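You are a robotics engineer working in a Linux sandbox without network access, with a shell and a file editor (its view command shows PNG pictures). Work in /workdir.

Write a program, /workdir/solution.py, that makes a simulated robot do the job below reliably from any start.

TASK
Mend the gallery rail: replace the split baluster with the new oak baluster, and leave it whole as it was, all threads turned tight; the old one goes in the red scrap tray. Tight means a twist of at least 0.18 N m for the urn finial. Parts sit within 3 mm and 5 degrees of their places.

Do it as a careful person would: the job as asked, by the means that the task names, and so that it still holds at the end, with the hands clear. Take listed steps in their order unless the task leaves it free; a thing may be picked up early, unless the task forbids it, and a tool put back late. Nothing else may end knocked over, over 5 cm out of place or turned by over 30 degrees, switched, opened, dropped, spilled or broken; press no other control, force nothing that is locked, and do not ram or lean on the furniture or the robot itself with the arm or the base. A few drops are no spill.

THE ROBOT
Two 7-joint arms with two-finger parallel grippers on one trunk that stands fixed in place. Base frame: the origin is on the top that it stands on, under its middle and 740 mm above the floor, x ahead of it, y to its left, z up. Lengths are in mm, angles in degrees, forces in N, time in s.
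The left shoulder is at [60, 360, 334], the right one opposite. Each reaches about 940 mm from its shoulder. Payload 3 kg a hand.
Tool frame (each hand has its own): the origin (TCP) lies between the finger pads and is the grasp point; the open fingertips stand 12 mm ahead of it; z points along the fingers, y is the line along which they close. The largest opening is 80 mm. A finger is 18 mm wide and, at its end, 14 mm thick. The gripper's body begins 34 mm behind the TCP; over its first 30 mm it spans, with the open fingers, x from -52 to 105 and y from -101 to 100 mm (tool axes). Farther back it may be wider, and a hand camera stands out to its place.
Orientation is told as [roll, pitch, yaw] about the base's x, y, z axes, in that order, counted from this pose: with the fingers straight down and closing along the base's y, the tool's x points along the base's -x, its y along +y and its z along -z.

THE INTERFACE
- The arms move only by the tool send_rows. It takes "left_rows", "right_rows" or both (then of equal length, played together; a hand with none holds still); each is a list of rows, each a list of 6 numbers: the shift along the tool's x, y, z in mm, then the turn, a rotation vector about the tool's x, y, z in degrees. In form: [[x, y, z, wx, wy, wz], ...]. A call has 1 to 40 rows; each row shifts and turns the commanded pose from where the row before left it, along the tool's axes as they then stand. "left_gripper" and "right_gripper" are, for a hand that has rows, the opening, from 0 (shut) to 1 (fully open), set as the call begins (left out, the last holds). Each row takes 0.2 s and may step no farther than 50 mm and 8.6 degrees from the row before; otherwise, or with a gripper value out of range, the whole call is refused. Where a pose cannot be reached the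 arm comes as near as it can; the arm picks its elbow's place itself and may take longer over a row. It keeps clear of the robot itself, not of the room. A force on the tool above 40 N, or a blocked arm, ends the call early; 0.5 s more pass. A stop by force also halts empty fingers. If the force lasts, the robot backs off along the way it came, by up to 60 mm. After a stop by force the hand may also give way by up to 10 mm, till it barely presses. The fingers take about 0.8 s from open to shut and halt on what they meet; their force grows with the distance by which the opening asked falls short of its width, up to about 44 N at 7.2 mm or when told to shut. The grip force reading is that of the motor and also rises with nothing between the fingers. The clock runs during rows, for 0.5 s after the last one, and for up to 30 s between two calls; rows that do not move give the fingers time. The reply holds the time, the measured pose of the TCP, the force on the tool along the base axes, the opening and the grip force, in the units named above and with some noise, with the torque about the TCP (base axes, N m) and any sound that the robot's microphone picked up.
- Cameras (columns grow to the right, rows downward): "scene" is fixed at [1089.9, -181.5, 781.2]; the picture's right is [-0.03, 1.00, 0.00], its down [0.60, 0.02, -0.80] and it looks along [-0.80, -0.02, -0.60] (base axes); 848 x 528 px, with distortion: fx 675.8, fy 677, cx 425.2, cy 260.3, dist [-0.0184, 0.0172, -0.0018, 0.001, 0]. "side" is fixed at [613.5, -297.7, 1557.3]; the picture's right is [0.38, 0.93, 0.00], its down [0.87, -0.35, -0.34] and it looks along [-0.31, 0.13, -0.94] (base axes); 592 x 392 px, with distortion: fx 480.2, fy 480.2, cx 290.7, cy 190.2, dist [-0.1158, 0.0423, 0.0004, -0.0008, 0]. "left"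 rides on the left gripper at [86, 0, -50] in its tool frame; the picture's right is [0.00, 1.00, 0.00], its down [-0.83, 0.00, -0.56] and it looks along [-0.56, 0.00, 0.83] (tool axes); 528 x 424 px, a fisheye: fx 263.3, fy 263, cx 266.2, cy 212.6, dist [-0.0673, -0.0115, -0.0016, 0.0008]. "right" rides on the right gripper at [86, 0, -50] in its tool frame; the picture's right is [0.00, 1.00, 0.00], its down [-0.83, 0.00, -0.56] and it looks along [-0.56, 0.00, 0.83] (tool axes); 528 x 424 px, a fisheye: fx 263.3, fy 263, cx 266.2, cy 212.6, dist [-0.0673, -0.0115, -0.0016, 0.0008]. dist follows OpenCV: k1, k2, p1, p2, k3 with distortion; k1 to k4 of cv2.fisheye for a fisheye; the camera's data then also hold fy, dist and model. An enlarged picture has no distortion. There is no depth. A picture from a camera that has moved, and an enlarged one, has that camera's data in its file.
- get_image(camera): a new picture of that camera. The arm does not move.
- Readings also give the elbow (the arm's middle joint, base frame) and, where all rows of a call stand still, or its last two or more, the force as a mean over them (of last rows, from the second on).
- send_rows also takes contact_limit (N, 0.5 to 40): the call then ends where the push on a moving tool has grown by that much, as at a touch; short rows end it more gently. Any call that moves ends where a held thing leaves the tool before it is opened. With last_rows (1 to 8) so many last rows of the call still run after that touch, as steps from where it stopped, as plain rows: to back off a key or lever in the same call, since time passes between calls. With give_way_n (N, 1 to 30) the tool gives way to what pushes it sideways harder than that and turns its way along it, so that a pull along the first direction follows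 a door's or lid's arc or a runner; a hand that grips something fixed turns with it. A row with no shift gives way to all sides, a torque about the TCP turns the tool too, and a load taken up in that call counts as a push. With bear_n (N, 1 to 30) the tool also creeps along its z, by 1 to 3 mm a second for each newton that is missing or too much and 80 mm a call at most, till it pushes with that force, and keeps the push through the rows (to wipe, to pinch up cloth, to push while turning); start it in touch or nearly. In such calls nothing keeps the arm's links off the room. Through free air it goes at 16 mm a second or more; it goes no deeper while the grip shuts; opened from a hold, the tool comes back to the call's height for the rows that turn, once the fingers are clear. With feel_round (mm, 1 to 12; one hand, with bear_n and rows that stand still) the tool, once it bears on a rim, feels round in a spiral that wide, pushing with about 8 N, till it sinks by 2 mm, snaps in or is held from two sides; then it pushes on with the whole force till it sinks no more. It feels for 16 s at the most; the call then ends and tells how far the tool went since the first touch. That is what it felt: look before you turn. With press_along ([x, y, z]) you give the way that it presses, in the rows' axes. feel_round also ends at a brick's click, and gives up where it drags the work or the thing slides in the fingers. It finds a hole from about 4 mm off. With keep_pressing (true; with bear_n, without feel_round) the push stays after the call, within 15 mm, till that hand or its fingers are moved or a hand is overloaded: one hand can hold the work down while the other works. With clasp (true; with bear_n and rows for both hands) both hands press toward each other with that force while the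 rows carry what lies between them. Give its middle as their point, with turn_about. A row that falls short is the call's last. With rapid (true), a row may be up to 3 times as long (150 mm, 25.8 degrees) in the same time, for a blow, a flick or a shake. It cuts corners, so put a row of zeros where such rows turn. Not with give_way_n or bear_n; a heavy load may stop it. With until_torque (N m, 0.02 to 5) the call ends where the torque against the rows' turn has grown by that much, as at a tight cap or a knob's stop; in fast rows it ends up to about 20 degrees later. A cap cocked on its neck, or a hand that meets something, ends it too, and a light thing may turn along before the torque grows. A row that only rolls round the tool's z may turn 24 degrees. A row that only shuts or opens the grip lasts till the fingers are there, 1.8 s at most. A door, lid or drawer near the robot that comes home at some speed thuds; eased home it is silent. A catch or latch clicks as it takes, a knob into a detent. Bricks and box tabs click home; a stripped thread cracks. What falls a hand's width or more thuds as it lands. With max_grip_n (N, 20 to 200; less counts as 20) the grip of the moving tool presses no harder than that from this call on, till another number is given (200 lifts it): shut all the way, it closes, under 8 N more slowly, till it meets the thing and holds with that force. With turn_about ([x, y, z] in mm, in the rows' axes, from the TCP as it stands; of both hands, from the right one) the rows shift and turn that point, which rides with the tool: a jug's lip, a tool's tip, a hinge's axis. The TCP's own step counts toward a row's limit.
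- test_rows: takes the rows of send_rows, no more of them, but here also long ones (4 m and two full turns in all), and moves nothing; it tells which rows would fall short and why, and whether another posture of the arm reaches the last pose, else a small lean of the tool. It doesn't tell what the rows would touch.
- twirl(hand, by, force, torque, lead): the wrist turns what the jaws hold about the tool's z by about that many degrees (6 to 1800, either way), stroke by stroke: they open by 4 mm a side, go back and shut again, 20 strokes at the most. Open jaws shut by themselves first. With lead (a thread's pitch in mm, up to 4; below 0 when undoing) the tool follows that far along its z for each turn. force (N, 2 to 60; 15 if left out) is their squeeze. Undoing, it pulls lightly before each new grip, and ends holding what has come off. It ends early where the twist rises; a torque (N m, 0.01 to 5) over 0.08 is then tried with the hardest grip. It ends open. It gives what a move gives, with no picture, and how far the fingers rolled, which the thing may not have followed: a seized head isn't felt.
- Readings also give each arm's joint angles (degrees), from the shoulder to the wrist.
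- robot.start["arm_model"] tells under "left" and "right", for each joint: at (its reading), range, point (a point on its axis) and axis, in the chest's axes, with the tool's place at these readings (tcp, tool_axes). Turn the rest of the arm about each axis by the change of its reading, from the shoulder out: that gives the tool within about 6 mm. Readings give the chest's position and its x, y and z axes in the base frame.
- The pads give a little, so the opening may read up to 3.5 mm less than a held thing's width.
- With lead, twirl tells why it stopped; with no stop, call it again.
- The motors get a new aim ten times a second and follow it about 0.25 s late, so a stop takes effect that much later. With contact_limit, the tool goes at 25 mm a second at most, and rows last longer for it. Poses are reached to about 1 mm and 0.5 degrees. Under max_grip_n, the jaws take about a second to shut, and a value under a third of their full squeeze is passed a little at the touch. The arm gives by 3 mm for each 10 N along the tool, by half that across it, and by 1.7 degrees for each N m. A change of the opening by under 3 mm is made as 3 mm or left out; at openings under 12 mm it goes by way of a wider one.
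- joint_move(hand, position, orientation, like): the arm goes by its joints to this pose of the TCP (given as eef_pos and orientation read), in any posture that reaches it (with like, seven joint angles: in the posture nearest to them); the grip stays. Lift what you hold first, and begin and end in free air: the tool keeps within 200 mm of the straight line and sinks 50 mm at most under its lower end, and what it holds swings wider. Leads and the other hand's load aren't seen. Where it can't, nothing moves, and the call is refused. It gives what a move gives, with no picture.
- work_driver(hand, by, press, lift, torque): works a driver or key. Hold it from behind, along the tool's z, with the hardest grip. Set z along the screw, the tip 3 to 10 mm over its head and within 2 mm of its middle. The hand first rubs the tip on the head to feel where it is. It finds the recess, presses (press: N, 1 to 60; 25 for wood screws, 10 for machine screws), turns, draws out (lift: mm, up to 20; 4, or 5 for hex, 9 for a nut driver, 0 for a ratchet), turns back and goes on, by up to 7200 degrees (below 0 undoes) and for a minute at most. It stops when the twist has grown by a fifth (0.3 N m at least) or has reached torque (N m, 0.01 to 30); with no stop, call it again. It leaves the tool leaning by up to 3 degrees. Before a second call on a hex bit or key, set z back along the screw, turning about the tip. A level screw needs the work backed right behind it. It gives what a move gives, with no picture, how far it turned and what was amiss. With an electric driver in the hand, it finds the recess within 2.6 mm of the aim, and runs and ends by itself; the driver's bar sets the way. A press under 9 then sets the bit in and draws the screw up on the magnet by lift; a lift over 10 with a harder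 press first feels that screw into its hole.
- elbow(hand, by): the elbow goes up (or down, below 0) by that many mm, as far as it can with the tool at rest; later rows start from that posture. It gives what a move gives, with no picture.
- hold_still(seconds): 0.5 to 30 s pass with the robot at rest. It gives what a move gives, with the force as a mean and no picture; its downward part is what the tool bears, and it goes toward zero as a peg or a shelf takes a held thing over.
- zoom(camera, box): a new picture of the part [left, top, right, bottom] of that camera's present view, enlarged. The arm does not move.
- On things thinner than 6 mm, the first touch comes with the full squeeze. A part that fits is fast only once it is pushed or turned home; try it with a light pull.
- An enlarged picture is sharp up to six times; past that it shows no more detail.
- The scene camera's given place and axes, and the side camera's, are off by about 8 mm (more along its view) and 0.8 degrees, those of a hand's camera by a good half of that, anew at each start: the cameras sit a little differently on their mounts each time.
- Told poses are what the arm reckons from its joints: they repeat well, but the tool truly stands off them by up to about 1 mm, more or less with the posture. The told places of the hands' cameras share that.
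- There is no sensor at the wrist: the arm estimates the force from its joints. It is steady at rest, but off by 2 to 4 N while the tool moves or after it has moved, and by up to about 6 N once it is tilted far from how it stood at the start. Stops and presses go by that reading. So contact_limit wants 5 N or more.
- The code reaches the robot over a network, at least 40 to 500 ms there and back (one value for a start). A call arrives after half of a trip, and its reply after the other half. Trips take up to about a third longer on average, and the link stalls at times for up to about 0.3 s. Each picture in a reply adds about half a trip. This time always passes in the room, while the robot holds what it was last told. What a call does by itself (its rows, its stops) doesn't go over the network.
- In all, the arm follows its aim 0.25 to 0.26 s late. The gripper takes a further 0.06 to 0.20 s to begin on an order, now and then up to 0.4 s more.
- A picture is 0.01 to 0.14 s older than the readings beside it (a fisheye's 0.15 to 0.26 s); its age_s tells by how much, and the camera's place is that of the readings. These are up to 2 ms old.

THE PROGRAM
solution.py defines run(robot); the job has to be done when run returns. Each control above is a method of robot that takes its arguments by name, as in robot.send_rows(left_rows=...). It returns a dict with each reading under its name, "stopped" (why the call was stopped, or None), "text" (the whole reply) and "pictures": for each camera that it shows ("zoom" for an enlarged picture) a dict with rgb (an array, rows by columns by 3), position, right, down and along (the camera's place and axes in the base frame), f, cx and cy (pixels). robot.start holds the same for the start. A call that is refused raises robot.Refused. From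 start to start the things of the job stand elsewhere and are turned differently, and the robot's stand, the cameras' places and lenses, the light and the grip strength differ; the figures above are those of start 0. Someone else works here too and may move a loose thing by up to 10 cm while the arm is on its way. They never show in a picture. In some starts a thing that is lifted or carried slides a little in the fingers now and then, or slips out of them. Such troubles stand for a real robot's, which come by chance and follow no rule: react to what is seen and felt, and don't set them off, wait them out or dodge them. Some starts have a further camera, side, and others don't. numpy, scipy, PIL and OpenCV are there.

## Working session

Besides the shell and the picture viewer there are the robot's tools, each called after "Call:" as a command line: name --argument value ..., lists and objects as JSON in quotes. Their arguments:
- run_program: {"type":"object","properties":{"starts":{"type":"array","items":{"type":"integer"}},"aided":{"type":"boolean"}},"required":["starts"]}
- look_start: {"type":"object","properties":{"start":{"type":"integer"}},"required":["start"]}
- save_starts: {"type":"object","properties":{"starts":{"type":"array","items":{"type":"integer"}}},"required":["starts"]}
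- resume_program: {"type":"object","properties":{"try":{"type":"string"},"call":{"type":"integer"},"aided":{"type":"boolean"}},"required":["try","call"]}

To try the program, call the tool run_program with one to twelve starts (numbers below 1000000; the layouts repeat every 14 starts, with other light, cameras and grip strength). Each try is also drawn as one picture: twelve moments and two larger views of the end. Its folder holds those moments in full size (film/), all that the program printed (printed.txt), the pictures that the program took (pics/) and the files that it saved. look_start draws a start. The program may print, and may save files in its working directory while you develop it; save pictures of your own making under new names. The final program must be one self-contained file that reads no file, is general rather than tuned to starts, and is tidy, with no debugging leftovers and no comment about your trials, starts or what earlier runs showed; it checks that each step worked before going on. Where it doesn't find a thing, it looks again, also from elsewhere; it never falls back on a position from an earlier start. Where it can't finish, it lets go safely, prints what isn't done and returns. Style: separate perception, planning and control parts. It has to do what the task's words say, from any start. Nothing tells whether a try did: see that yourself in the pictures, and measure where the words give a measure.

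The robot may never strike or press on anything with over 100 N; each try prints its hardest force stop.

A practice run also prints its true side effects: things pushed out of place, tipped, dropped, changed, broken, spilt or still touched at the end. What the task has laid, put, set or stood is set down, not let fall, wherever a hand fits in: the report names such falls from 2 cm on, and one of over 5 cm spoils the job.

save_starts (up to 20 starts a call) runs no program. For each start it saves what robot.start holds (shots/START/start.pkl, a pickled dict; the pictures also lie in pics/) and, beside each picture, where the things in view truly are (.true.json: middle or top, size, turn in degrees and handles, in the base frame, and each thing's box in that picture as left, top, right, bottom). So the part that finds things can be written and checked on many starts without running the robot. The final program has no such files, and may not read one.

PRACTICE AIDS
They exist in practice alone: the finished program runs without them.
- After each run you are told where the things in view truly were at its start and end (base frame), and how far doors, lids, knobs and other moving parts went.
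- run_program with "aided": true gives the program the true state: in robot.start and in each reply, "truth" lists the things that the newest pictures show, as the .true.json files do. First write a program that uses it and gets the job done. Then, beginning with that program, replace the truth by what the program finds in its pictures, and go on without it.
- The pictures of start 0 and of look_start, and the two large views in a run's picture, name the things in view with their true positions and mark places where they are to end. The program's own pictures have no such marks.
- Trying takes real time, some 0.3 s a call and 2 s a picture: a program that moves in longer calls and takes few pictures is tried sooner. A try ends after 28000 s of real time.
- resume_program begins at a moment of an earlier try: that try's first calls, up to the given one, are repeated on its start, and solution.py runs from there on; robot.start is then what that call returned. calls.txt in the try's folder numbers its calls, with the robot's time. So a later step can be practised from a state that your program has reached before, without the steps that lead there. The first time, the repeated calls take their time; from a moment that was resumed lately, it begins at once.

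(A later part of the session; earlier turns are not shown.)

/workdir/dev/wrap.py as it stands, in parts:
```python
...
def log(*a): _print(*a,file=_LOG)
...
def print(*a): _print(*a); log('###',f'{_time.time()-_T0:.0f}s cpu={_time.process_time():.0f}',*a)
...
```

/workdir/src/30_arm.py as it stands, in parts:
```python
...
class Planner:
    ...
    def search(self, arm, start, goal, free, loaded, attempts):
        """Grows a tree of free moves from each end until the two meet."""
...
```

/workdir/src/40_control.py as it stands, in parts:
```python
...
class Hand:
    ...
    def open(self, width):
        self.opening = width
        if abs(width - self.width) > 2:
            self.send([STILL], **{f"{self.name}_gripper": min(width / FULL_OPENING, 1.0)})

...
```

```bash
cd /workdir; cat src/20_sight.py; sed -n 1,60p src/30_arm.py | head -94
```

```text
# =============================================================================
# Perception: pictures, and the pose of a part from its edges
# =============================================================================

CAMERA_ON_TOOL = pose((86, 0, -50), rotation(Y * -34.29) @ np.c_[Y, -X, Z])


class Mount:
    """How a hand's camera is off.

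    pose: where it truly sits on its tool; drift: of its told place from the arm's readings; cast: of its colours
    """

    def __init__(self, drift=0.0):
        self.pose, self.drift, self.cast = CAMERA_ON_TOOL, drift, 0.0


class View:
    """A picture of a hand's camera. The cover is the part of the hand that blocks the view."""

    def __init__(self, picture, mount, cover=Shape()):
        self.picture, self.mount = picture, mount
        self.rgb = picture["rgb"]
        self.height, self.width = self.rgb.shape[:2]
        axes = np.c_[picture["right"], picture["down"], picture["along"]]
        self.tool = rigid(pose(np.array(picture["position"]) - mount.drift, axes)) @ inverse(CAMERA_ON_TOOL)
        self.cover = cover

    @property
    def camera(self):
        return self.tool @ self.mount.pose

    @cached_property
    def logarithm(self):
        return np.log(cv2.GaussianBlur(self.rgb.astype(np.float32), (0, 0), 0.6) + 20)

    @cached_property
    def tints(self):
        """Warmth (red over green) and yellowness (green over blue) of each pixel."""
        return -np.diff(np.log(cv2.GaussianBlur(self.rgb.astype(np.float32), (0, 0), 1) + 8), axis=2)

    def tints_at(self, points, others=Shape()):
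        """Which of the points this view shows, and the tints there."""
        pixels, seen = self.project(points)
        seen[seen] = ~(self.cover.at(self.tool) + others).hides(self.camera[:3, 3], points[seen])
        u, v = np.moveaxis(np.rint(pixels * seen[..., None]).astype(int), -1, 0)
        return seen, self.tints[v, u]

    def colours_at(self, points, others=Shape()):
        """Which of the points this view shows, and which of them show each colour."""
        seen, tints = self.tints_at(points, others)
        warmth, yellowness = np.moveaxis(tints - self.mount.cast, -1, 0)
        return seen, {"table": seen & (warmth < -0.16) & (np.abs(yellowness) < 0.1),
                      "wood": seen & (warmth > 0.03) & (warmth < 0.45) & (yellowness > 0.05),
                      "red": seen & (warmth > 0.45),
                      "blue": seen & (warmth < -0.15) & (yellowness < -0.28)}

    def project(self, points):
        """Pixels of points, and which of them lie in the picture."""
        p = self.picture
        x, y, z = np.moveaxis(apply(inverse(self.camera), points), -1, 0)
        if p.get("model") == "fisheye":
            radius = np.maximum(np.hypot(x, y), 1e-9)
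            angle = np.arctan2(radius, z)
            bent = angle * np.polyval([*p["dist"][::-1], 1], angle ** 2)
            u, v, seen = x * bent / radius, y * bent / radius, (angle < 1.3) & (bent < 0.97)
        else:
            u, v, seen = x / np.maximum(z, 1), y / np.maximum(z, 1), z > 1
        u, v = u * p["f"] + p["cx"], v * p.get("fy", p["f"]) + p["cy"]
        return np.stack([u, v], -1), seen & (u > 2) & (u < self.width - 3) & (v > 2) & (v < self.height - 3)

    def visible_edges(self, shape, others, most):
        """Points on the outline and the creases of a shape that this view shows."""
        eye = self.camera[:3, 3]
        point, _, normal_a, normal_b = shape.edges.transpose(1, 0, 2)
        sight = unit(eye - point)
        a, b = (sight * normal_a).sum(1), (sight * normal_b).sum(1)
        crease = (np.minimum(a, b) > 0) & ((normal_a * normal_b).sum(1) < 0.8)
        edges = shape.edges[(a * b < 0) | crease]
        pixels, seen = self.project(edges[:, 0])
        step = np.linalg.norm(self.project(edges[:, 0] + edges[:, 1] * EDGE_SPACING)[0] - pixels, axis=1)
        edges, step = edges[seen], step[seen]
        keep = np.diff(np.floor(np.cumsum(step) / max(4.0, step.sum() / (2 * most))), prepend=0) > 0
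        edges = edges[keep]
        return edges[~(shape.blank() + others + self.cover.at(self.tool)).hides(eye, edges[:, 0])]

    def edges_across(self, pixels, normals, reach, count=6):
        """Offsets along the normals and strengths of the clearest edges that cross them."""
        offsets = np.arange(-reach - 2, reach + 3)
        line = pixels[:, None] + normals[:, None] * offsets[:, None]
        tangents = normals[:, None, ::-1] * [1, -1]
        profile = np.mean([cv2.remap(self.logarithm, (line + tangents * k).astype(np.float32), None,
                                     cv2.INTER_LINEAR, borderMode=cv2.BORDER_REPLICATE)
                           for k in (-3, -1.5, 0, 1.5, 3)], 0)
        slope = np.linalg.norm(profile[:, 2:] - profile[:, :-2], axis=2)
        before, here, after = slope[:, :-2], slope[:, 1:-1], slope[:, 2:]
        strength = np.where((here > before) & (here >= after), here ** 2 / (here ** 2 + 0.12 ** 2), 0)
        place = offsets[2:-2] + 0.5 * (after - before) / np.maximum(2 * here - before - after, 1e-6)
        order = np.argsort(-strength * (1 - 0.3 * np.abs(offsets[2:-2]) / reach), axis=1)[:, :count]
        return np.take_along_axis(place, order, 1), np.take_along_axis(strength, order, 1)


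Fit = namedtuple("Fit", "pose match count information")


def edge_observations(views, shape, others, centre, spread):
    """For each edge point: how it moves with the pose, the picture's edges near it, and its pixels per mm."""
    found = []
    for view in views:
        edges = view.visible_edges(shape, others, 1200 // max(len(views), 2))
        if len(edges) < 8:
            continue
        points = edges[:, 0]
        pixels = view.project(points)[0]
        along = unit(view.project(points + edges[:, 1] * 0.1)[0] - pixels)
        normals = along[:, ::-1] * [1, -1]
        slide = np.stack([((view.project(points + axis * 0.1)[0] - pixels) * normals).sum(1) / 0.1
                          for axis in centre[:3, :3].T], 1)
        motion = np.c_[slide, np.radians(np.cross(apply(inverse(centre), points), slide))]
        reach = int(np.clip(2.5 * np.percentile(np.linalg.norm(motion * spread, axis=1), 80), 4, 70))
        found.append((motion, *view.edges_across(pixels, normals, reach), np.linalg.norm(slide, axis=1)))
    return [np.concatenate(column) for column in zip(*found)]


def align(observations, starts, width, prior, stiffness):
    """Draws each start onto the picture's edges; gives the best change of pose, its match and its information."""
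    motion, places, strengths, scale = observations
    fine = np.hypot(0.7, 0.15 * scale)
    change = starts
    for blur in np.r_[np.geomspace(1, 0.08, 8), 0, 0, 0]:
        tolerance = np.hypot(fine, blur * np.linalg.norm(motion * width, axis=1))
        miss = places - (change @ motion.T)[..., None]
        weights = strengths * np.exp(-0.5 * (miss / (1.5 * tolerance[:, None])) ** 2)
        best = weights.argmax(2)[..., None]
        miss, match = (np.take_along_axis(a, best, 2)[..., 0] for a in (miss, weights))
        weight = match / tolerance ** 2 * min(1.0, 150 / len(motion))
        information = (motion.T * weight[:, None]) @ motion
        pull = (weight * miss) @ motion + (prior - change) * stiffness
        change = change + np.linalg.solve(information + np.diag(stiffness), pull[..., None])[..., 0]
    winner = np.argmax(match.mean(1) - 0.002 * ((change - prior) ** 2 * stiffness).sum(1))
    return change[winner], match[winner].mean(), information[winner]


def fit_pose(views, shape, guess, spread, others=Shape(), pivot=None):
    """The pose near the guess at which the shape's edges lie best on those in the pictures.

    spread: how far the guess may be off along and about the axes of the pivot,
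    which is the guess itself unless given.
    """
    pivot = guess if pivot is None else pivot
    spread = np.array(spread, float)
    total, random = np.zeros(6), np.random.default_rng(0)
    for search, tries in ((spread, 48), (np.minimum(spread, [1.5] * 3 + [0.7] * 3), 12),
                          (np.minimum(spread, [0.4] * 3 + [0.2] * 3), 1)):
        centre = pivot @ twist(total)
        observations = edge_observations(views, shape.at(centre @ inverse(pivot) @ guess), others, centre, search)
        if not observations:
            return Fit(guess, 0.0, 0, np.zeros((6, 6)))
        starts = np.r_[np.zeros((1, 6)), random.normal(0, search, (tries - 1, 6))]
        change, match, information = align(observations, starts, search / 3, -total, spread ** -2.0)
        total = untwist(twist(total) @ twist(change))
    return Fit(rigid(pivot @ twist(total) @ inverse(pivot) @ guess), match, len(observations[0]), information)


def zoom_boxes(view, shape, others, margin, largest=190):
    """Square parts of the picture that together show the shape."""
    points = view.visible_edges(shape, others, 600)[:, 0]
    if len(points) < 8:
        return []
    pixels = view.project(points)[0]
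    pad = margin * view.picture["f"] / np.linalg.norm(points - view.camera[:3, 3], axis=1).min() + 4
    long = pixels[:, np.argmax(np.ptp(pixels, axis=0))]
    count = min(int(np.ptp(long) / largest) + 1, 3)
    groups = ((long - long.min()) / (np.ptp(long) + 1) * count).astype(int)
    boxes = []
    for group in np.unique(groups):
        low, high = pixels[groups == group].min(0), pixels[groups == group].max(0)
        side = int(np.clip((high - low).max() + 2 * pad, 70, 300))
        left, top = np.clip((low + high - side) / 2, 0, [view.width - side, view.height - side]).astype(int).tolist()
        boxes.append([left, top, left + side, top + side])
    return boxes


def solve_mount(sightings):
    """The camera's place on the tool and the frame's pose, from fits of the frame made from several tool poses.

    Each sighting is the tool's pose, the mount that the fit assumed, and the fit.
    """
    arm_error = np.diag(np.array([0.4] * 3 + [0.06] * 3) ** 2)
    first = sightings[0][2].pose
    frame = flat_pose(*first[:2, 3], 0, heading(first[:3, 0]))
    whiteners = [np.linalg.inv(np.linalg.cholesky(np.linalg.inv(fit.information + 1e-3 * np.eye(6)) + arm_error))
                 for _, _, fit in sightings]

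    def residuals(x):
        mount, found = CAMERA_ON_TOOL @ twist(x[:6]), frame @ twist(x[6:])
        misses = [whitener @ untwist(inverse(fit.pose) @ tool @ assumed @ inverse(tool @ mount) @ found)
                  for (tool, assumed, fit), whitener in zip(sightings, whiteners)]
        return np.r_[np.ravel(misses), x[:3] / 5, x[3:6] / 0.6, x[8] / 0.4, x[9:11] / 0.05]

    result = least_squares(residuals, np.zeros(12), loss="soft_l1", f_scale=2)
    return CAMERA_ON_TOOL @ twist(result.x[:6]), frame @ twist(result.x[6:])


# =============================================================================
# Perception: the table from above, and where things lie on it
# =============================================================================

CELL = 5.0
GRID = np.stack(np.meshgrid(np.arange(-500, 950, CELL), np.arange(-800, 800, CELL), [0.0], indexing="ij"), -1)[:, :, 0]


def on_grid(layer, points):
    index = np.rint((np.asarray(points)[..., :2] - GRID[0, 0, :2]) / CELL).astype(int)
    index = np.clip(index, 0, np.array(layer.shape) - 1)
    return layer[index[..., 0], index[..., 1]]


def room_inside(mask):
    return (ndimage.distance_transform_edt(mask) - ndimage.distance_transform_edt(~mask)) * CELL


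def best_rectangle(layer, size):
    """The rectangle of that size, turned in any way, that takes in most of a layer."""
    side, (length, width), found = int(np.hypot(*layer.shape)), (np.array(size) / CELL).astype(int), []
    centre = np.array(layer.shape[::-1]) / 2
    for yaw in range(180):
        warp = cv2.getRotationMatrix2D(tuple(centre), yaw, 1)
        warp[:, 2] += side / 2 - centre
        share = cv2.blur(cv2.warpAffine(layer.astype(np.float32), warp, (side, side)), (length, width))
        found.append((share.max(), warp, np.argwhere(share > share.max() - 0.002).mean(0)))
    _, warp, (row, column) = max(found, key=lambda option: option[0])
    rows, columns = np.indices((side, side))
    inside = (np.abs(rows - row) < width / 2) & (np.abs(columns - column) < length / 2)
    return cv2.warpAffine(inside.astype(np.float32), warp, layer.shape[::-1], flags=cv2.WARP_INVERSE_MAP) > 0.5


def colour_cast(views):
    """How far a camera's tints are off, going by the table, which is the coolest large patch at the robot's foot."""
    points = GRID[np.linalg.norm(GRID - X * 130, axis=-1) < 260]
    tints = np.concatenate([tints[seen] for seen, tints in (view.tints_at(points) for view in views)])
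    return np.median(tints[tints[:, 0] < np.percentile(tints[:, 0], 40)], 0) - TABLE_TINT


class Table:
    """Where the table top is, and where it has been seen bare. The robot's feet stand on it."""

    def __init__(self, feet):
        self.from_feet = np.min([np.linalg.norm(GRID - foot, axis=-1) for foot in feet], 0)
        self.bare = np.zeros(GRID.shape[:2], bool)
        self.inside = np.full(self.bare.shape, -1000.0)

    def map(self, views):
        share = share_of_colour(views, GRID, "table")
        bare = ndimage.binary_opening(share > 0, iterations=2)
        if bare.sum() * CELL ** 2 < 400 ** 2:
            raise Trouble("the table is not in sight")
        inside = best_rectangle(np.sqrt(share) + 40 * (self.from_feet < 25), TABLE_SIZE)
        self.bare, self.inside = bare & inside, room_inside(inside)

    def depth(self, points):
        """How far points lie inside the table's edge."""
        return on_grid(self.inside, points)


def colour_layers(views, colour, height, others):
    """For a level above the table: how much it looks like a thing of that colour, and how much like the table."""
    shown, thing, table = np.zeros((3,) + GRID.shape[:2], np.float32)
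    for view in views:
        seen, colours = view.colours_at(GRID + Z * height, others)
        shown += seen
        thing += colours[colour]
        table += colours["table"]
    shown = np.maximum(shown, 1)
    return (thing - table) / shown, (np.minimum(2 * table, shown) - thing) / shown


def outline_candidates(views, colour, slabs, allowed, others=Shape(), count=4):
    """Flat poses at which slabs (length, width, height) of that colour show against the table, the best first."""
    layers = [colour_layers(views, colour, height, others) for _, _, height in slabs]
    yaws = np.arange(0, 180, 180 if slabs[0][0] == slabs[0][1] else 4)
    scores = np.zeros((len(yaws),) + allowed.shape, np.float32)
    for (length, width, _), (thing, table) in zip(slabs, layers):
        span = np.arange(-int(length / CELL / 2) - 12, int(length / CELL / 2) + 13) * CELL
        x, y = np.meshgrid(span, span, indexing="ij")
        for score, yaw in zip(scores, np.radians(yaws)):
            beyond = np.maximum(np.abs(x * np.cos(yaw) + y * np.sin(yaw)) - length / 2,
                                np.abs(y * np.cos(yaw) - x * np.sin(yaw)) - width / 2)
            for layer, kernel in ((thing, np.clip(0.5 - beyond / CELL, 0, 1)), (table, (beyond > 4) & (beyond < 20))):
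                score += cv2.filter2D(layer, -1, (kernel / kernel.sum()).astype(np.float32)) / len(slabs)
    best, found = np.where(allowed, scores.max(0), -1), []
    while len(found) < count and best.max() > 0.4:
        cell = np.unravel_index(np.argmax(best), best.shape)
        found.append(flat_pose(*GRID[cell], yaws[np.argmax(scores[:, cell[0], cell[1]])]))
        best[np.linalg.norm(GRID - GRID[cell], axis=-1) < 30] = -1
    return found


def share_of_colour(views, points, colour, others=Shape()):
    """For each point, the share of the views of it that show that colour there."""
    looks = [view.colours_at(points, others) for view in views]
    return sum(colours[colour] for _, colours in looks) / np.maximum(sum(seen for seen, _ in looks), 2)


# =============================================================================
# Planning: the robot's shape and free ways for it
# =============================================================================

FULL_OPENING = 80.0
HAND_BODY = Boxes.spanning((-22, 22, -101, 101, -60, -34), (-32, 32, -101, 101, -112, -60),
                           (-52, -20, -20, 20, -80, -40), (66, 106, -20, 20, -76, -36),
                           (30, 80, -8, 8, -108, -58))
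MAST = (np.array([[-15 - 0.2 * (z - 100), 0, z] for z in range(100, 900, 30)]
                 + [[x, 0, 75] for x in (-70, -25, 15, 45)] + [[0, 0, 15], [-130, 0, 930]], float),
        np.array([29.0] * 27 + [36] * 4 + [55, 140]))
FIXED_SPHERES = 4     # an arm's first spheres never move
TRUNK_SPHERES = 12    # foot, shoulder and upper arm, which its own wrist can meet
WRIST_SPHERES = 21    # the spheres from here on belong to the wrist


def hand_boxes(opening):
    y = opening / 2
    fingers = [(-9.5, 9.5, side * (y + inner), side * (y + outer), z0, z1)
               for side in (-1, 1)
               for inner, outer, z0, z1 in ((0, 15, -6, 12.5), (3, 26, -34, -6))]
    return HAND_BODY + Boxes.spanning(*fingers)


class Arm:
    """Kinematics and collision spheres of one arm, for many postures at once.

    refused: postures to which the robot would not go; trails: roundabout ways that were found lately
    """

    def __init__(self, name, model, chest):
        self.name = name
        self.home = np.array(model["at"])
        self.low, self.high = np.array(model["range"]).T
        self.points = apply(chest, model["point"])
        self.axes = unit(np.array(model["axis"]) @ chest[:3, :3].T)
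        self.cross = np.array([np.cross(np.eye(3), axis) for axis in self.axes])
        self.tool = rigid(chest @ pose(model["tcp"], np.transpose(model["tool_axes"])))
        self.foot = self.points[0] * [1, 1, 0]
        self.mirror = -np.sign(self.foot[1])
        self.q = self.home.copy()
        self.refused = np.zeros((0, 7))
        self.trails = deque(maxlen=8)

    def chain(self, q):
        """Points and axes of the joints, and the tool's pose."""
        angle = np.radians(np.atleast_2d(q) - self.home)[..., None, None]
        R, t = np.tile(np.eye(3), (len(angle), 1, 1)), 0.0
        points, axes = [], []
        for i, K in enumerate(self.cross):
            points.append(R @ self.points[i] + t)
            axes.append(R @ self.axes[i])
            R = R @ (np.eye(3) + np.sin(angle[:, i]) * K + (1 - np.cos(angle[:, i])) * (K @ K))
            t = points[-1] - R @ self.points[i]
        T = np.tile(np.eye(4), (len(angle), 1, 1))
        T[:, :3, :3], T[:, :3, 3] = R, t
        return np.stack(points, 1), np.stack(axes, 1), T @ self.tool
```

```bash
cd /workdir; sed -n 95,214p src/10_models.py; cat dev/ed.py dev/x9.py dev/res.sh dev/st.py; cat /tmp/vt.py
```

```text
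    """A block with this profile of half widths and heights all round, and longer along x by stretch each way."""
    return loft([rectangle(half + stretch, half, z) for half, z in profile])


def hole(rim):
    """The rim of a hole in a top face."""
    ahead = np.roll(rim, -1, 0)
    return Shape(edge_points(rim, ahead, np.broadcast_to(Z, rim.shape), unit(np.cross(Z, ahead - rim))))


def in_a_row(shape, places):
    return sum((shape.at(flat_pose(x, 0)) for x in places), Shape())


def solid(boxes, grown=0.0):
    return sum((loft([rectangle(*half[:2], z) for z in (-half[2], half[2])]).at(pose(centre, axes))
                for centre, axes, half in zip(boxes.centre, boxes.axes, boxes.half + grown)), Shape()).blank()


MORTISES = (-112.0, -56.0, 0.0, 56.0, 112.0)
STUDS = (-168.0, 168.0)
BASE_TOP, POST_TOP, STUD_TOP = 30.0, 150.0, 189.0
BALUSTER_SEAT, TOP_RAIL_SEAT, FINIAL_SEAT = 19.0, 164.0, 182.0
TRAY_FLOOR = 4.0
THREAD_PITCH, THREAD_LENGTH = 1.0, 6.3
TABLE_SIZE, TABLE_TINT = (1200, 720), np.array([-0.35, -0.01])

STUD = turned((2.9, POST_TOP), (2.9, STUD_TOP - 0.9), (2.05, STUD_TOP))
POST_SECTION = [(20, -17), (20, 17), (17, 20), (-17, 20), (-20, 17), (-20, -17), (-17, -20), (17, -20)]
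FRAME = (moulded(166, (33.9, 0), (33.9, 25.6), (30.1, BASE_TOP))
         + in_a_row(hole(rectangle(7.3, 7.3, BASE_TOP)), MORTISES)
         + in_a_row(loft([[(x, y, z) for x, y in POST_SECTION] for z in (BASE_TOP, POST_TOP)]) + STUD, STUDS))
BALUSTER = (moulded(0, (5.4, 0), (7, 1.6), (7, 11)) + moulded(0, (11, 11), (11, 29), (9, 31.4))
            + turned((7.5, 31.4), (10, 33), (10, 35.5), (5.8, 39.1), (9, 44.3), (10.6, 52), (10.2, 60), (7.8, 73),
                     (6, 87.5), (5, 101), (8.6, 102.6), (8.6, 105.1), (6, 106.5), (8.4, 113))
            + moulded(0, (9, 113), (11, 115), (11, 131)) + moulded(0, (7, 131), (7, 140.4), (5.4, 142)))
SUB_RAIL = (moulded(170, (19.1, 0), (20, 0.9), (20, 13.1), (19.1, 14)) + in_a_row(hole(rectangle(7.3, 7.3, 14)), MORTISES)
            + in_a_row(hole(circle(3.55, 14)), STUDS))
TOP_RAIL = (moulded(171.5, (23, 0), (25.55, 2.6), (25.6, 12), (23.3, 16.2), (20.6, 18))
            + in_a_row(hole(circle(3.55, 18)), STUDS))
FINIAL = turned((14.9, 0), (14.9, 3.9), (7.7, 8.7), (8.6, 12.2), (11.85, 14.9), (15.9, 19.9), (17.45, 26.75),
                (17.35, 33.9), (14.5, 37.7), (15.75, 39.95), (4.05, 48.15), (5.15, 51.9), (1.95, 55.9))
TRAY = moulded(30, (60, 0), (60, 30)) + hole(rectangle(86, 56, 30))

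# A way to rest on a top: the length, width and height that the part then has, and its pose, centred and along x.
Resting = namedtuple("Resting", "size pose")
Kind = namedtuple("Kind", "name shape boxes colour restings")


def either_way(size, T):
    return [Resting(size, T), Resting(size, turn(Z, 180) @ T)]


def resting_sizes(kind):
    """A kind's resting poses, by the size that it has in them."""
    return {size: [resting.pose for resting in kind.restings if resting.size == size] for size, _ in kind.restings}


FRAME_KIND = Kind("frame", FRAME,
                  Boxes.spanning((-200, 200, -34, 34, 0, BASE_TOP),
                                 *[(x - 20, x + 20, -20, 20, BASE_TOP, POST_TOP) for x in STUDS],
                                 *[(x - 3, x + 3, -3, 3, POST_TOP, STUD_TOP) for x in STUDS]),
                  "wood", [])
BALUSTER_KIND = Kind("baluster", BALUSTER, Boxes.spanning((-11, 11, -11, 11, 11, 131), (-7, 7, -7, 7, 0, 142)),
                     "wood", either_way((138, 18, 14), pose((-71, 0, 11), rotation(Y * 90))))
SUB_RAIL_KIND = Kind("sub rail", SUB_RAIL, Boxes.spanning((-190, 190, -20, 20, 0, 14)),
                     "wood", [Resting((380, 40, 10), pose())])
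TOP_RAIL_KIND = Kind("top rail", TOP_RAIL, Boxes.spanning((-197, 197, -25.5, 25.5, 0, 18)),
                     "wood", [Resting((394, 51, 12), pose())])
FINIAL_KIND = Kind("finial", FINIAL, Boxes.spanning((-17, 17, -17, 17, 0, 56)),
                   "wood", [Resting((32, 32, 28), pose()),
                            *either_way((50, 30, 18), pose((-28, 0, 17.4), rotation(Y * 90)))])
TRAY_KIND = Kind("tray", TRAY,
                 Boxes.spanning((-90, 90, -60, -56, 0, 30), (-90, 90, 56, 60, 0, 30),
                                (-90, -86, -60, 60, 0, 30), (86, 90, -60, 60, 0, 30)),
                 "red", [Resting((180, 120, 20), pose())])


class Place:
    """A pose on the table, or one relative to whatever bears it: the frame, the tray or a hand."""

    def __init__(self, offset=None, base=None):
        self.put(offset, base)

    def put(self, offset, base=None):
        self.offset, self.base = offset, base

    @property
    def pose(self):
        return self.offset if self.base is None else self.base.pose @ self.offset


class Part(Place):
    """A thing of the job. Its offset is None until it has first been seen.

    lost:   it is no longer where it was last known to be
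    astray: it is on the frame, but not properly in its seat
    tight:  its thread has been turned tight
    """

    def __init__(self, name, kind, seat=None):
        super().__init__()
        self.name, self.kind, self.seat = name, kind, seat
        self.lost, self.astray, self.tight = seat is None, False, False

    @property
    def middle(self):
        return apply(self.pose, self.kind.boxes.centre.mean(0))

    def put(self, offset, base=None):
        self.offset, self.base, self.lost = offset, base, False

    def lose(self):
        """Notes that it has to be looked for."""
        self.put(self.pose)
        self.lost = True

    def note(self, T):
        """Notes where it has been seen, on whatever bears it."""
        self.put(T if self.base is None else inverse(self.base.pose) @ T, self.base)
def sub(f,a,b,n=1):
    f='/workdir/src/'+f if not f.startswith('/') else f
    s=open(f).read(); assert s.count(a)>=1,(f,a); open(f,'w').write(s.replace(a,b) if n==0 else s.replace(a,b,n))
def between(f,a,b,new):
    f='/workdir/src/'+f if not f.startswith('/') else f
    s=open(f).read(); i=s.index(a); j=s.index(b,i) if b else len(s); open(f,'w').write(s[:i]+new+s[j:])
def run(robot):
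    global MOST_SETBACKS
    MOST_SETBACKS=12
    job=Job(Spy(robot)); job.work(); job.finish()
#!/bin/bash
# res.sh run:start:call ...
cd /workdir; s=""; for a in "$@"; do IFS=: read r n c <<<"$a"; s="$s'/workdir/runs/$(printf %03d $((10#$r)))_start$n/state_$(printf %04d $((10#$c)))*',"; done
(echo "STATES=[$s]"; cat dev/${X:-x10}.py) > /tmp/x.py; dev/build.sh /tmp/x.py
from lib import *
import os
class U(pickle.Unpickler):
    def persistent_load(s,k): return globals()[k]
def state(run,start,pat='*explored*'):
    job=U(open(sorted(glob.glob(f'/workdir/runs/{run:03d}_start{start}/state_{pat}'))[-1],'rb')).load(); job.setbacks=[]
    return job
def draw(scene,extra=(),arms=()):
    t=scene.table; im=np.zeros(t.bare.shape+(3,),'u1'); im[t.inside>0]=(90,90,90); im[t.bare]=(60,140,140)
    im=cv2.resize(im,None,fx=2,fy=2,interpolation=cv2.INTER_NEAREST)
    def box(b,col):
        for c,a,h in zip(b.centre,b.axes,b.half):
            k=c+(h*CORNERS)@a.T; cv2.polylines(im,[cv2.convexHull(((k-GRID[0,0])[:,1::-1]/CELL*2).astype(np.int32))],True,col,1)
    box(scene.clutter,(255,0,255)); box(scene.boxes(),(255,255,0))
    for b in extra: box(b,(255,128,0))
    for y in (-360,0,360): cv2.circle(im,(int((y+800)/CELL*2),int((500+(60 if y else 0))/CELL*2)),int((88 if y else 55)/CELL*2),(255,255,255),1)
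    return im

def dump(job,path):
    class P(pickle.Pickler):
        def persistent_id(s,o):
            if isinstance(o,type) and globals().get(o.__name__) is o and o.__name__ not in('Rotation',): return o.__name__
            if isinstance(o,Kind): return next(k for k,v in globals().items() if v is o and k.endswith('_KIND'))
    P(open(path,'wb')).dump(job)
def undump(path): return U(open(path,'rb')).load()
def why(P,arm,part,place,grasp):
    sc=P.scene; T,on=place.pose@grasp,place.base is sc.frame; skip=[part]+sc.lying_on(part); path=way_in(part,T)+way_out(part,T,on)
    boxes=hand_boxes(opening_for(part,grasp))
    if boxes.lowest(np.array(path)).min()<.5: return 'low'
    if not arm.may_reach(path): return 'far'
    legs=[[path[0]]]+[interpolate(a,b,45,15) for a,b in zip(path,path[1:])]; steps=np.concatenate(legs); marks=np.cumsum([len(l) for l in legs])-1
    h=P.hand_gap(steps,boxes,skip)
    if h.min()<2.5: return f'hand {h.min():.0f}@{h.argmin()}/{len(h)}'
    tr=P.tracks(arm,steps,arm.q)
    if not len(tr): return 'notrack '+str([len(P.tracks(arm,[p],arm.q)) for p in path])
    g=P.gaps(arm,tr.reshape(-1,7),boxes,skip,True)[0].reshape(len(tr),-1); b=g.min(1).argmax()
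    ld=P.least_room(arm,tr[:,marks[2]:],part.kind.boxes.at(inverse(grasp)),skip)
    return f'n={len(tr)} room {g[b,marks].round()} load {ld.max():.0f} elbow {arm.chain(tr[:,-1])[0][b,3,2]:.0f} q={tr[b,marks[2]].round()}'

def upgrade(job):
    sc=job.scene; views=job.scout.views
    for h in job.body.hands.values(): h.mount.cast=0.0
    sc.table=Table([a.foot for a in job.body.planner.arms.values()])
    views[0].mount.cast=colour_cast(views[4:]); sc.table.map(views); sc.mark_clutter()
def pairs(P,arm,q,opening,n=4):
    c,r,tool=arm.spheres(q); c=c[0]; tool=tool[0]; o=P.other(arm); oc,orr=o.hull(o.q); out=[]
    for nm,(fc,fr) in (('mast',MAST),('other',(oc,orr))):
        d=np.linalg.norm(c[:,None]-fc,axis=-1)-r[:,None]-fr; d[:FIXED_SPHERES]=999; i,j=np.unravel_index(d.argmin(),d.shape); out.append((d.min(),f'link{i}-{nm}{j}'))
        d=hand_boxes(opening).distance(apply(inverse(tool),fc))-fr[:,None]; j,i=np.unravel_index(d.argmin(),d.shape); out.append((d.min(),f'hand{i}-{nm}{j}'))
    d=hand_boxes(opening).distance(apply(inverse(tool),c[:WRIST_SPHERES]))-r[:WRIST_SPHERES,None]; j,i=np.unravel_index(d.argmin(),d.shape); out.append((d.min(),f'hand{i}-own{j}'))
    d=np.linalg.norm(c[WRIST_SPHERES:,None]-c[:TRUNK_SPHERES],axis=-1)-r[WRIST_SPHERES:,None]-r[:TRUNK_SPHERES]; i,j=np.unravel_index(d.argmin(),d.shape); out.append((d.min(),f'link{i+WRIST_SPHERES}-own{j}'))
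    return [f'{b}:{a:.0f}' for a,b in sorted(out)[:n]]
from st import *
import re
def views_of(run,start,job,lo,hi):
    out=[]
    for f in sorted(glob.glob(f'/workdir/runs/{run:03d}_start{start}/pics/*.png')):
        n=int(os.path.basename(f).split('_')[0])
        if lo<=n<=hi:
            l=next(l for l in open(f'/workdir/runs/{run:03d}_start{start}/log.txt') if l.startswith(f'#{n} ')); h={'l':'left','r':'right'}[l.split()[3]]
            hand=job.body.hands[h]; out.append((n,'zoom' in f,View(load_pic(f),hand.mount,hand.cover())))
    return out
def test(run,start,pat,groups):
    j=state(run,start,pat); sc=j.scene; part=sc.sub_rail
    known=[o for o in sc.standing([part,sc.tray]) if not o.lost]
    others=solid(sc.boxes([o for o in sc.parts if o not in known]))
    stacked=raised(sc.top_rail.pose,18)
    for lo,hi in groups:
        V=views_of(run,start,j,lo,hi); far=[v for n,z,v in V if not z]; close=[v for n,z,v in V if z]
        f=fit_pose(far,SUB_RAIL,stacked,(20,10,.05,.05,.05,5),others)
        g=fit_resting(close,far,part,[f.pose],others) if close else f
        print(run,start,lo,len(far),len(close),'far %.2f'%f.match,f.pose[:3,3],'close %.2f'%g.match,g.count,g.pose[:3,3],heading(g.pose[:3,0]).round(1))
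if __name__=='__main__':
  test(31,37,'0501*',[(505,507),(505,514),(518,518),(530,532),(537,539)])
  for run,start in ((30,28),(30,29),(31,36),(31,38),(30,33)):
    p=os.path.basename(glob.glob(f'/workdir/runs/{run:03d}_start{start}/state*fit-the-top-rail*')[0]); n=int(p[6:10])
    L=[l for l in open(f'/workdir/runs/{run:03d}_start{start}/log.txt') if re.match(r'#\d+ \S+ get_image',l) and int(l[1:].split()[0])>n]
    k=int(L[1][1:].split()[0]); test(run,start,p[6:],[(k,k+3)])
```

```bash
cd /workdir; cat dev/wrap.py | head -70; grep -n "twirl" runs/031_start41/log.txt | head -3; L=$(grep -n "twist" runs/031_start41/log.txt | head -1 | cut -d: -f1); sed -n "$((L-4)),$((L+12))p" runs/031_start41/log.txt | cut -c1-230
```

```text
# ---------------- dev wrapper ----------------
import time as _time, pickle as _pickle, os as _os, sys as _sys
np.set_printoptions(suppress=True,linewidth=220,precision=2)
_T0=_time.time()
_LOG=open('log.txt','w',buffering=1)
_print=print
def log(*a): _print(*a,file=_LOG)
class Spy:
    def __init__(s,r,n=0): s.r=r; s.start=r.start; s.Refused=r.Refused; s.n=n; s.truth={}; s.last=r.start
    def __getattr__(s,name):
        f=getattr(s.r,name)
        def g(**kw):
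            t=_time.time(); s.n+=1
            try: r=f(**kw)
            except s.Refused as e: log(f'#{s.n}',name,'REFUSED',e,kw); raise
            h=kw.get('hand') or kw.get('camera') or ('left' if 'left_rows' in kw else 'right')
            k={a.replace(h+'_',''):(b if 'rows' not in a else f'{len(b)}:{np.sum(b,0).round(1).tolist()}') for a,b in kw.items() if a not in('hand','camera','position','orientation','like')}
            o=f"#{s.n} {_time.time()-_T0:.0f}s {name} {h[0]} {' '.join(f'{a}={b}' for a,b in k.items())}"
            if h+'_eef_pos' in r:
                s.last=r
                o+=f" t={r['time_s']} p={r[h+'_eef_pos']} o={r[h+'_orientation']} F={r[h+'_contact_force']} M={r[h+'_moment']} w={r[h+'_gripper_width']}/{r[h+'_grip_force']}".replace(', ',',')
                if 'like' in kw: o+=f" q={np.round(r[h+'_joint angles']).astype(int).tolist()} dq={np.abs(np.array(r[h+'_joint angles'])-kw['like']).max():.0f}".replace(', ',',')
                extra=[l for l in r['text'].split('\n') if not l.startswith(('left_','right_','time_s','chest')) and 'joints allow' not in l]
                if extra: o+='\n     >> '+' | '.join(extra)
            log(o)
            if 'truth' in r and name in('get_image','zoom'):
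                new=[f"{t['name'][:9]}{[int(v) for v in t['centre']]}/{t['yaw']:.0f}/{t['tilt']:.0f}".replace(' ','') for t in r['truth'] if 'centre' in t and 'yaw' in t]
                ch=[x for x in new if x not in s.truth]
                for x in new: s.truth[x]=1
                if ch: log('     TRUTH',' '.join(ch))
            return r
        return g
_fit_pose=fit_pose
_FITS=[0]
def overlay(view,shape,others=Shape()):
    im=(255*(view.rgb/255.)**.7).astype('u1')
    e=view.visible_edges(shape,others,600)
    for u,v in view.project(e[:,0])[0]: cv2.circle(im,(int(round(u*16)),int(round(v*16))),8,(0,255,0),-1,cv2.LINE_AA,4)
    return cv2.copyMakeBorder(im,0,max(0,528-im.shape[0]),0,0,cv2.BORDER_CONSTANT)[:528]
def fit_pose(views,shape,guess,spread,others=Shape(),pivot=None):
    f=_fit_pose(views,shape,guess,spread,others,pivot); _FITS[0]+=1
    pv=guess if pivot is None else pivot
    log(f"   fit{_FITS[0]} {_sys._getframe(1).f_code.co_name} d={untwist(inverse(pv)@f.pose@inverse(guess)@pv)} at={f.pose[:3,3]} yaw={heading(f.pose[:3,0]):.2f} m={f.match:.2f} n={f.count} sd={np.sqrt(np.diag(np.linalg.inv(f.information+np.diag(np.array(spread,float)**-2))))}")
    if views: cv2.imwrite(f'fit{_FITS[0]:03d}.jpg',np.hstack([overlay(v,shape.at(f.pose),others) for v in views[:4]])[...,::-1])
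    return f
_solve_mount=solve_mount
def solve_mount(s):
    r=_solve_mount(s); log('   MOUNT',untwist(inverse(CAMERA_ON_TOOL)@r[0]),'frame',untwist(r[1])); return r
_Trouble_init=Trouble.__init__
def _ti(s,*a): _Trouble_init(s,*a); log('   TROUBLE',*a)
Trouble.__init__=_ti
def _link(job): return job.body.hands['left'].link
def save(job,name):
    link=_link(job); spy=link.robot; link.robot=None
    for v in job.scout.views+[h.first_view for h in job.body.hands.values()]: v.__dict__.pop('logarithm',None); v.__dict__.pop('tints',None)
    keep=job.scout.views
    if name!='explored': job.scout.views=[]
    class P(_pickle.Pickler):
        def persistent_id(s,o):
            if isinstance(o,type) and globals().get(o.__name__) is o and o.__name__ not in('Rotation',): return o.__name__
            if isinstance(o,Kind): return next(k for k,v in globals().items() if v is o and k.endswith('_KIND'))
    link.readings.pop('pictures',None)
    with open(f'state_{spy.n:04d}_{name}.pkl','wb') as f: P(f).dump(job)
    job.scout.views=keep
    link.robot=spy; log('=== SAVED',spy.n,name)
def load(robot,pattern):
    import glob
    path=glob.glob(pattern)[0]
1300:#613 892s twirl l by=72.0 lead=1.0 force=40 torque=0.3 t=1001.1 p=[27.9,-205.0,217.8] o=[-0.1,0.4,-52.6] F=[0.7,-0.8,1.0] M=[0.09,0.02,-0.01] w=52.2/0.0
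1306:#616 901s twirl l by=72.0 lead=1.0 force=40 torque=0.3 t=1017.5 p=[28.2,-204.3,216.5] o=[-0.2,0.0,-52.7] F=[-0.2,-1.1,0.6] M=[0.16,0.0,0.04] w=52.1/0.1
1312:#619 909s twirl l by=72.0 lead=1.0 force=40 torque=0.3 t=1034.0 p=[28.8,-204.1,217.1] o=[0.1,-0.2,-52.9] F=[0.3,-1.0,1.3] M=[0.01,0.21,0.09] w=51.9/0.2
     >> head pan, tilt: [-7.8, 69.1]
#699 1150s send_rows l rows=1:[-3.3, -0.8, 0.3, 0.1, -0.1, -0.0] t=1463.7 p=[28.8,-205.6,211.7] o=[0.1,0.2,-41.1] F=[0.5,-1.7,-0.1] M=[0.12,0.24,0.04] w=52.8/0.1
     >> head pan, tilt: [-7.8, 69.1]
#700 1160s twirl l by=72.0 lead=1.0 force=40 torque=0.3 t=1478.8 p=[26.9,-203.0,211.4] o=[0.1,0.2,-57.6] F=[1.0,-1.1,-0.4] M=[0.01,0.27,0.05] w=52.2/0.1
     >> head pan, tilt: [-7.8, 69.1] | fingers rolled: 41.0 | strokes: 2 | stopped: the twist at the wrist rose to the torque asked for
#701 1160s send_rows l rows=1:[0.0, 0.0, 0.0, 0.0, 0.0, -16.8] t=1479.8 p=[27.3,-203.0,211.3] o=[0.1,0.2,-40.5] F=[0.5,-1.6,-0.2] M=[-0.04,0.34,0.12] w=52.2/0.0
     >> head pan, tilt: [-7.8, 69.1]
#702 1161s send_rows l rows=1:[0.2, -0.2, -0.7, 0.1, -0.2, 0.2] t=1480.7 p=[26.8,-203.0,212.3] o=[0.1,0.2,-40.8] F=[0.6,-1.4,-0.7] M=[0.05,0.25,0.16] w=52.2/0.0
     >> head pan, tilt: [-7.8, 69.1]
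#703 1162s send_rows l rows=2:[0.0, 0.0, 0.0, 0.0, 0.0, 0.0] max_grip_n=25 gripper=0.0 t=1482.6 p=[26.9,-203.0,212.2] o=[0.1,0.2,-40.8] F=[0.3,-1.4,-0.1] M=[0.25,0.11,0.09] w=34.2/24.1
     >> head pan, tilt: [-7.8, 69.1]
#704 1163s send_rows l rows=1:[0.0, 0.0, 0.0, 0.0, 0.0, 2.0] t=1483.5 p=[26.7,-202.8,212.2] o=[0.1,0.2,-42.8] F=[0.0,-0.3,-0.4] M=[0.05,0.11,0.3] w=34.0/23.6
     >> head pan, tilt: [-7.8, 69.1]
#705 1163s send_rows l rows=1:[0.0, 0.0, 0.0, 0.0, 0.0, 0.0] t=1484.4 p=[26.7,-202.8,212.2] o=[0.1,0.2,-43.0] F=[-0.2,0.8,1.2] M=[0.24,-0.04,0.23] w=34.0/23.5
     >> head pan, tilt: [-7.8, 69.1]
#706 1164s send_rows l rows=1:[0.0, 0.0, 0.0, 0.0, 0.0, 2.0] t=1485.3 p=[26.8,-202.9,212.2] o=[0.1,0.1,-44.6] F=[0.6,-1.5,-0.6] M=[0.04,0.16,0.45] w=33.9/23.4
     >> head pan, tilt: [-7.8, 69.1]
```

```bash
cd /workdir; cat > /tmp/tw.py <<'E'
import re,glob,numpy as np
for f in sorted(glob.glob('/workdir/runs/03[01]_*/log.txt')):
    L=[l for l in open(f) if l.startswith('#')]
    mz=lambda l: float(re.search(r' M=\[([^\]]*)\]',l)[1].split(',')[2]) if ' M=' in l else None
    A=[];B=[];i=0
    while i<len(L):
        l=L[i]
        if ' twirl ' in l:
            A.append(mz(l))
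            if i+2<len(L) and mz(L[i+2]) is not None: B.append(mz(L[i+2]))
        if 'max_grip_n=25' in l:
            s=[];j=i+1
            while '0.0, 2.0]' in L[j]: s+= [mz(L[j]),mz(L[j+1])]; j+=2
            idle=np.mean(A+B)
            print(f[14:25],len(A),'twirl %.2f±%.2f back %.2f±%.2f shut %.2f'%(np.mean(A),np.std(A),np.mean(B),np.std(B),mz(l)),' '.join('%d'%round(100*(x-idle)) for x in s))
            if 'twirl' not in ''.join(L[j:j+6]): A=[];B=[]
        i+=1
E
python3 /tmp/tw.py
```

```text
030_start28 15 twirl 0.01±0.07 back 0.02±0.07 shut 0.05 31 19 37 24 35 26 44 33 51 39 52 49
030_start28 15 twirl -0.00±0.07 back 0.02±0.08 shut 0.06 25 28 35 26 31 16 41 28 49 39 37 21 38 21 43 36 39 32 45 36 44 30 35 34 40 28 49 44 54 38
030_start29 18 twirl -0.12±0.11 back -0.10±0.11 shut -0.16 30 18 32 22 26 16 44 30 36 25
030_start29 15 twirl 0.01±0.08 back 0.03±0.07 shut 0.09 14 3 36 27 33 27 18 8 27 24 37 17 36 32 34 17 40 24 33 23 39 23 32 22 33 19 44 38 45 38
030_start30 15 twirl 0.07±0.08 back 0.11±0.09 shut -0.04 18 4 13 10 22 17 26 19 40 26
030_start30 15 twirl -0.10±0.07 back -0.13±0.09 shut -0.11 23 12 32 28 33 25 42 30 51 37
030_start31 61 twirl 0.03±0.07 back 0.02±0.09 shut -0.04 14 5 25 15 39 27 45 36
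030_start31 15 twirl 0.09±0.10 back 0.08±0.08 shut -0.02 6 5 -3 -6 -1 -6 18 16 18 8 34 24 32 19
030_start32 52 twirl -0.07±0.08 back -0.07±0.07 shut -0.09 19 18 28 7 35 17 32 11 32 14 28 12 47 46 39 40
030_start32 15 twirl -0.10±0.09 back -0.14±0.07 shut -0.03 31 21 40 14 47 30 49 38 31 12 48 46 52 29 48 13 53 36 50 52
030_start33 18 twirl -0.18±0.10 back -0.21±0.09 shut -0.26 40 25 20 22 41 33
030_start33 15 twirl -0.02±0.08 back -0.02±0.06 shut -0.03 33 29 28 10 46 29 36 22 32 34 54 43
030_start34 18 twirl -0.06±0.09 back -0.07±0.07 shut -0.09 22 10 30 18 28 19 35 19 37 18 32 19 43 25 32 18 25 14 35 22 29 18 31 22 40 30 23 16 19 9
030_start34 15 twirl -0.07±0.07 back -0.09±0.08 shut -0.25 3 -3 12 -9 19 13 35 8 40 34 54 51
031_start35 15 twirl -0.01±0.06 back -0.01±0.06 shut -0.08 38 33 25 23
031_start35 15 twirl 0.02±0.08 back 0.03±0.07 shut -0.13 19 17 29 20 24 18 33 19 17 7 15 8 10 1 14 19 41 30
031_start36 15 twirl -0.12±0.05 back -0.11±0.03 shut -0.04 42 28 47 26 36 33 31 20 26 25 27 20 17 14 5 -4 2 -14 10 6 14 21 19 13 38 15 29 19 36 21
031_start36 16 twirl -0.13±0.05 back -0.12±0.04 shut -0.23 23 4 35 21 45 27
031_start36 15 twirl 0.07±0.06 back 0.04±0.05 shut 0.07 27 12 42 31 39 25 47 39 48 35
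031_start38 36 twirl 0.00±0.06 back 0.00±0.09 shut -0.03 25 13 26 20 21 24 31 12 29 31 32 15 37 32 32 31
031_start38 15 twirl -0.00±0.07 back -0.03±0.07 shut 0.03 40 26 44 37 35 27 34 30 34 20 17 10 31 28 29 17 39 33 46 37 56 43
031_start41 30 twirl 0.03±0.07 back 0.06±0.08 shut 0.09 26 19 41 24 25 1 20 -6 29 19 32 31 33 15 40 20 44 13 44 32 22 31 33 3 36 19 39 37 48 24
031_start41 31 twirl 0.03±0.07 back 0.06±0.08 shut 0.07 46 34 49 14 41 19 30 19 23 29 35 16 46 38 23 21 26 35 21 0 28 11 24 4 48 19 39 37 27 6
031_start41 32 twirl 0.03±0.07 back 0.06±0.08 shut 0.17 -5 -9 32 3 29 22 43 27 14 -4 19 2 6 -3 25 5 12 0 22 -1 30 21 17 -3 5 10 4 2 18 17
031_start41 34 twirl 0.03±0.07 back 0.06±0.08 shut 0.00 48 29 23 7 25 16 24 30 14 2 18 0 43 24 41 8 39 36 24 1 35 24 41 21 28 -2 36 15 20 -18
031_start41 15 twirl 0.12±0.07 back 0.06±0.08 shut 0.00 47 37 43 34
```

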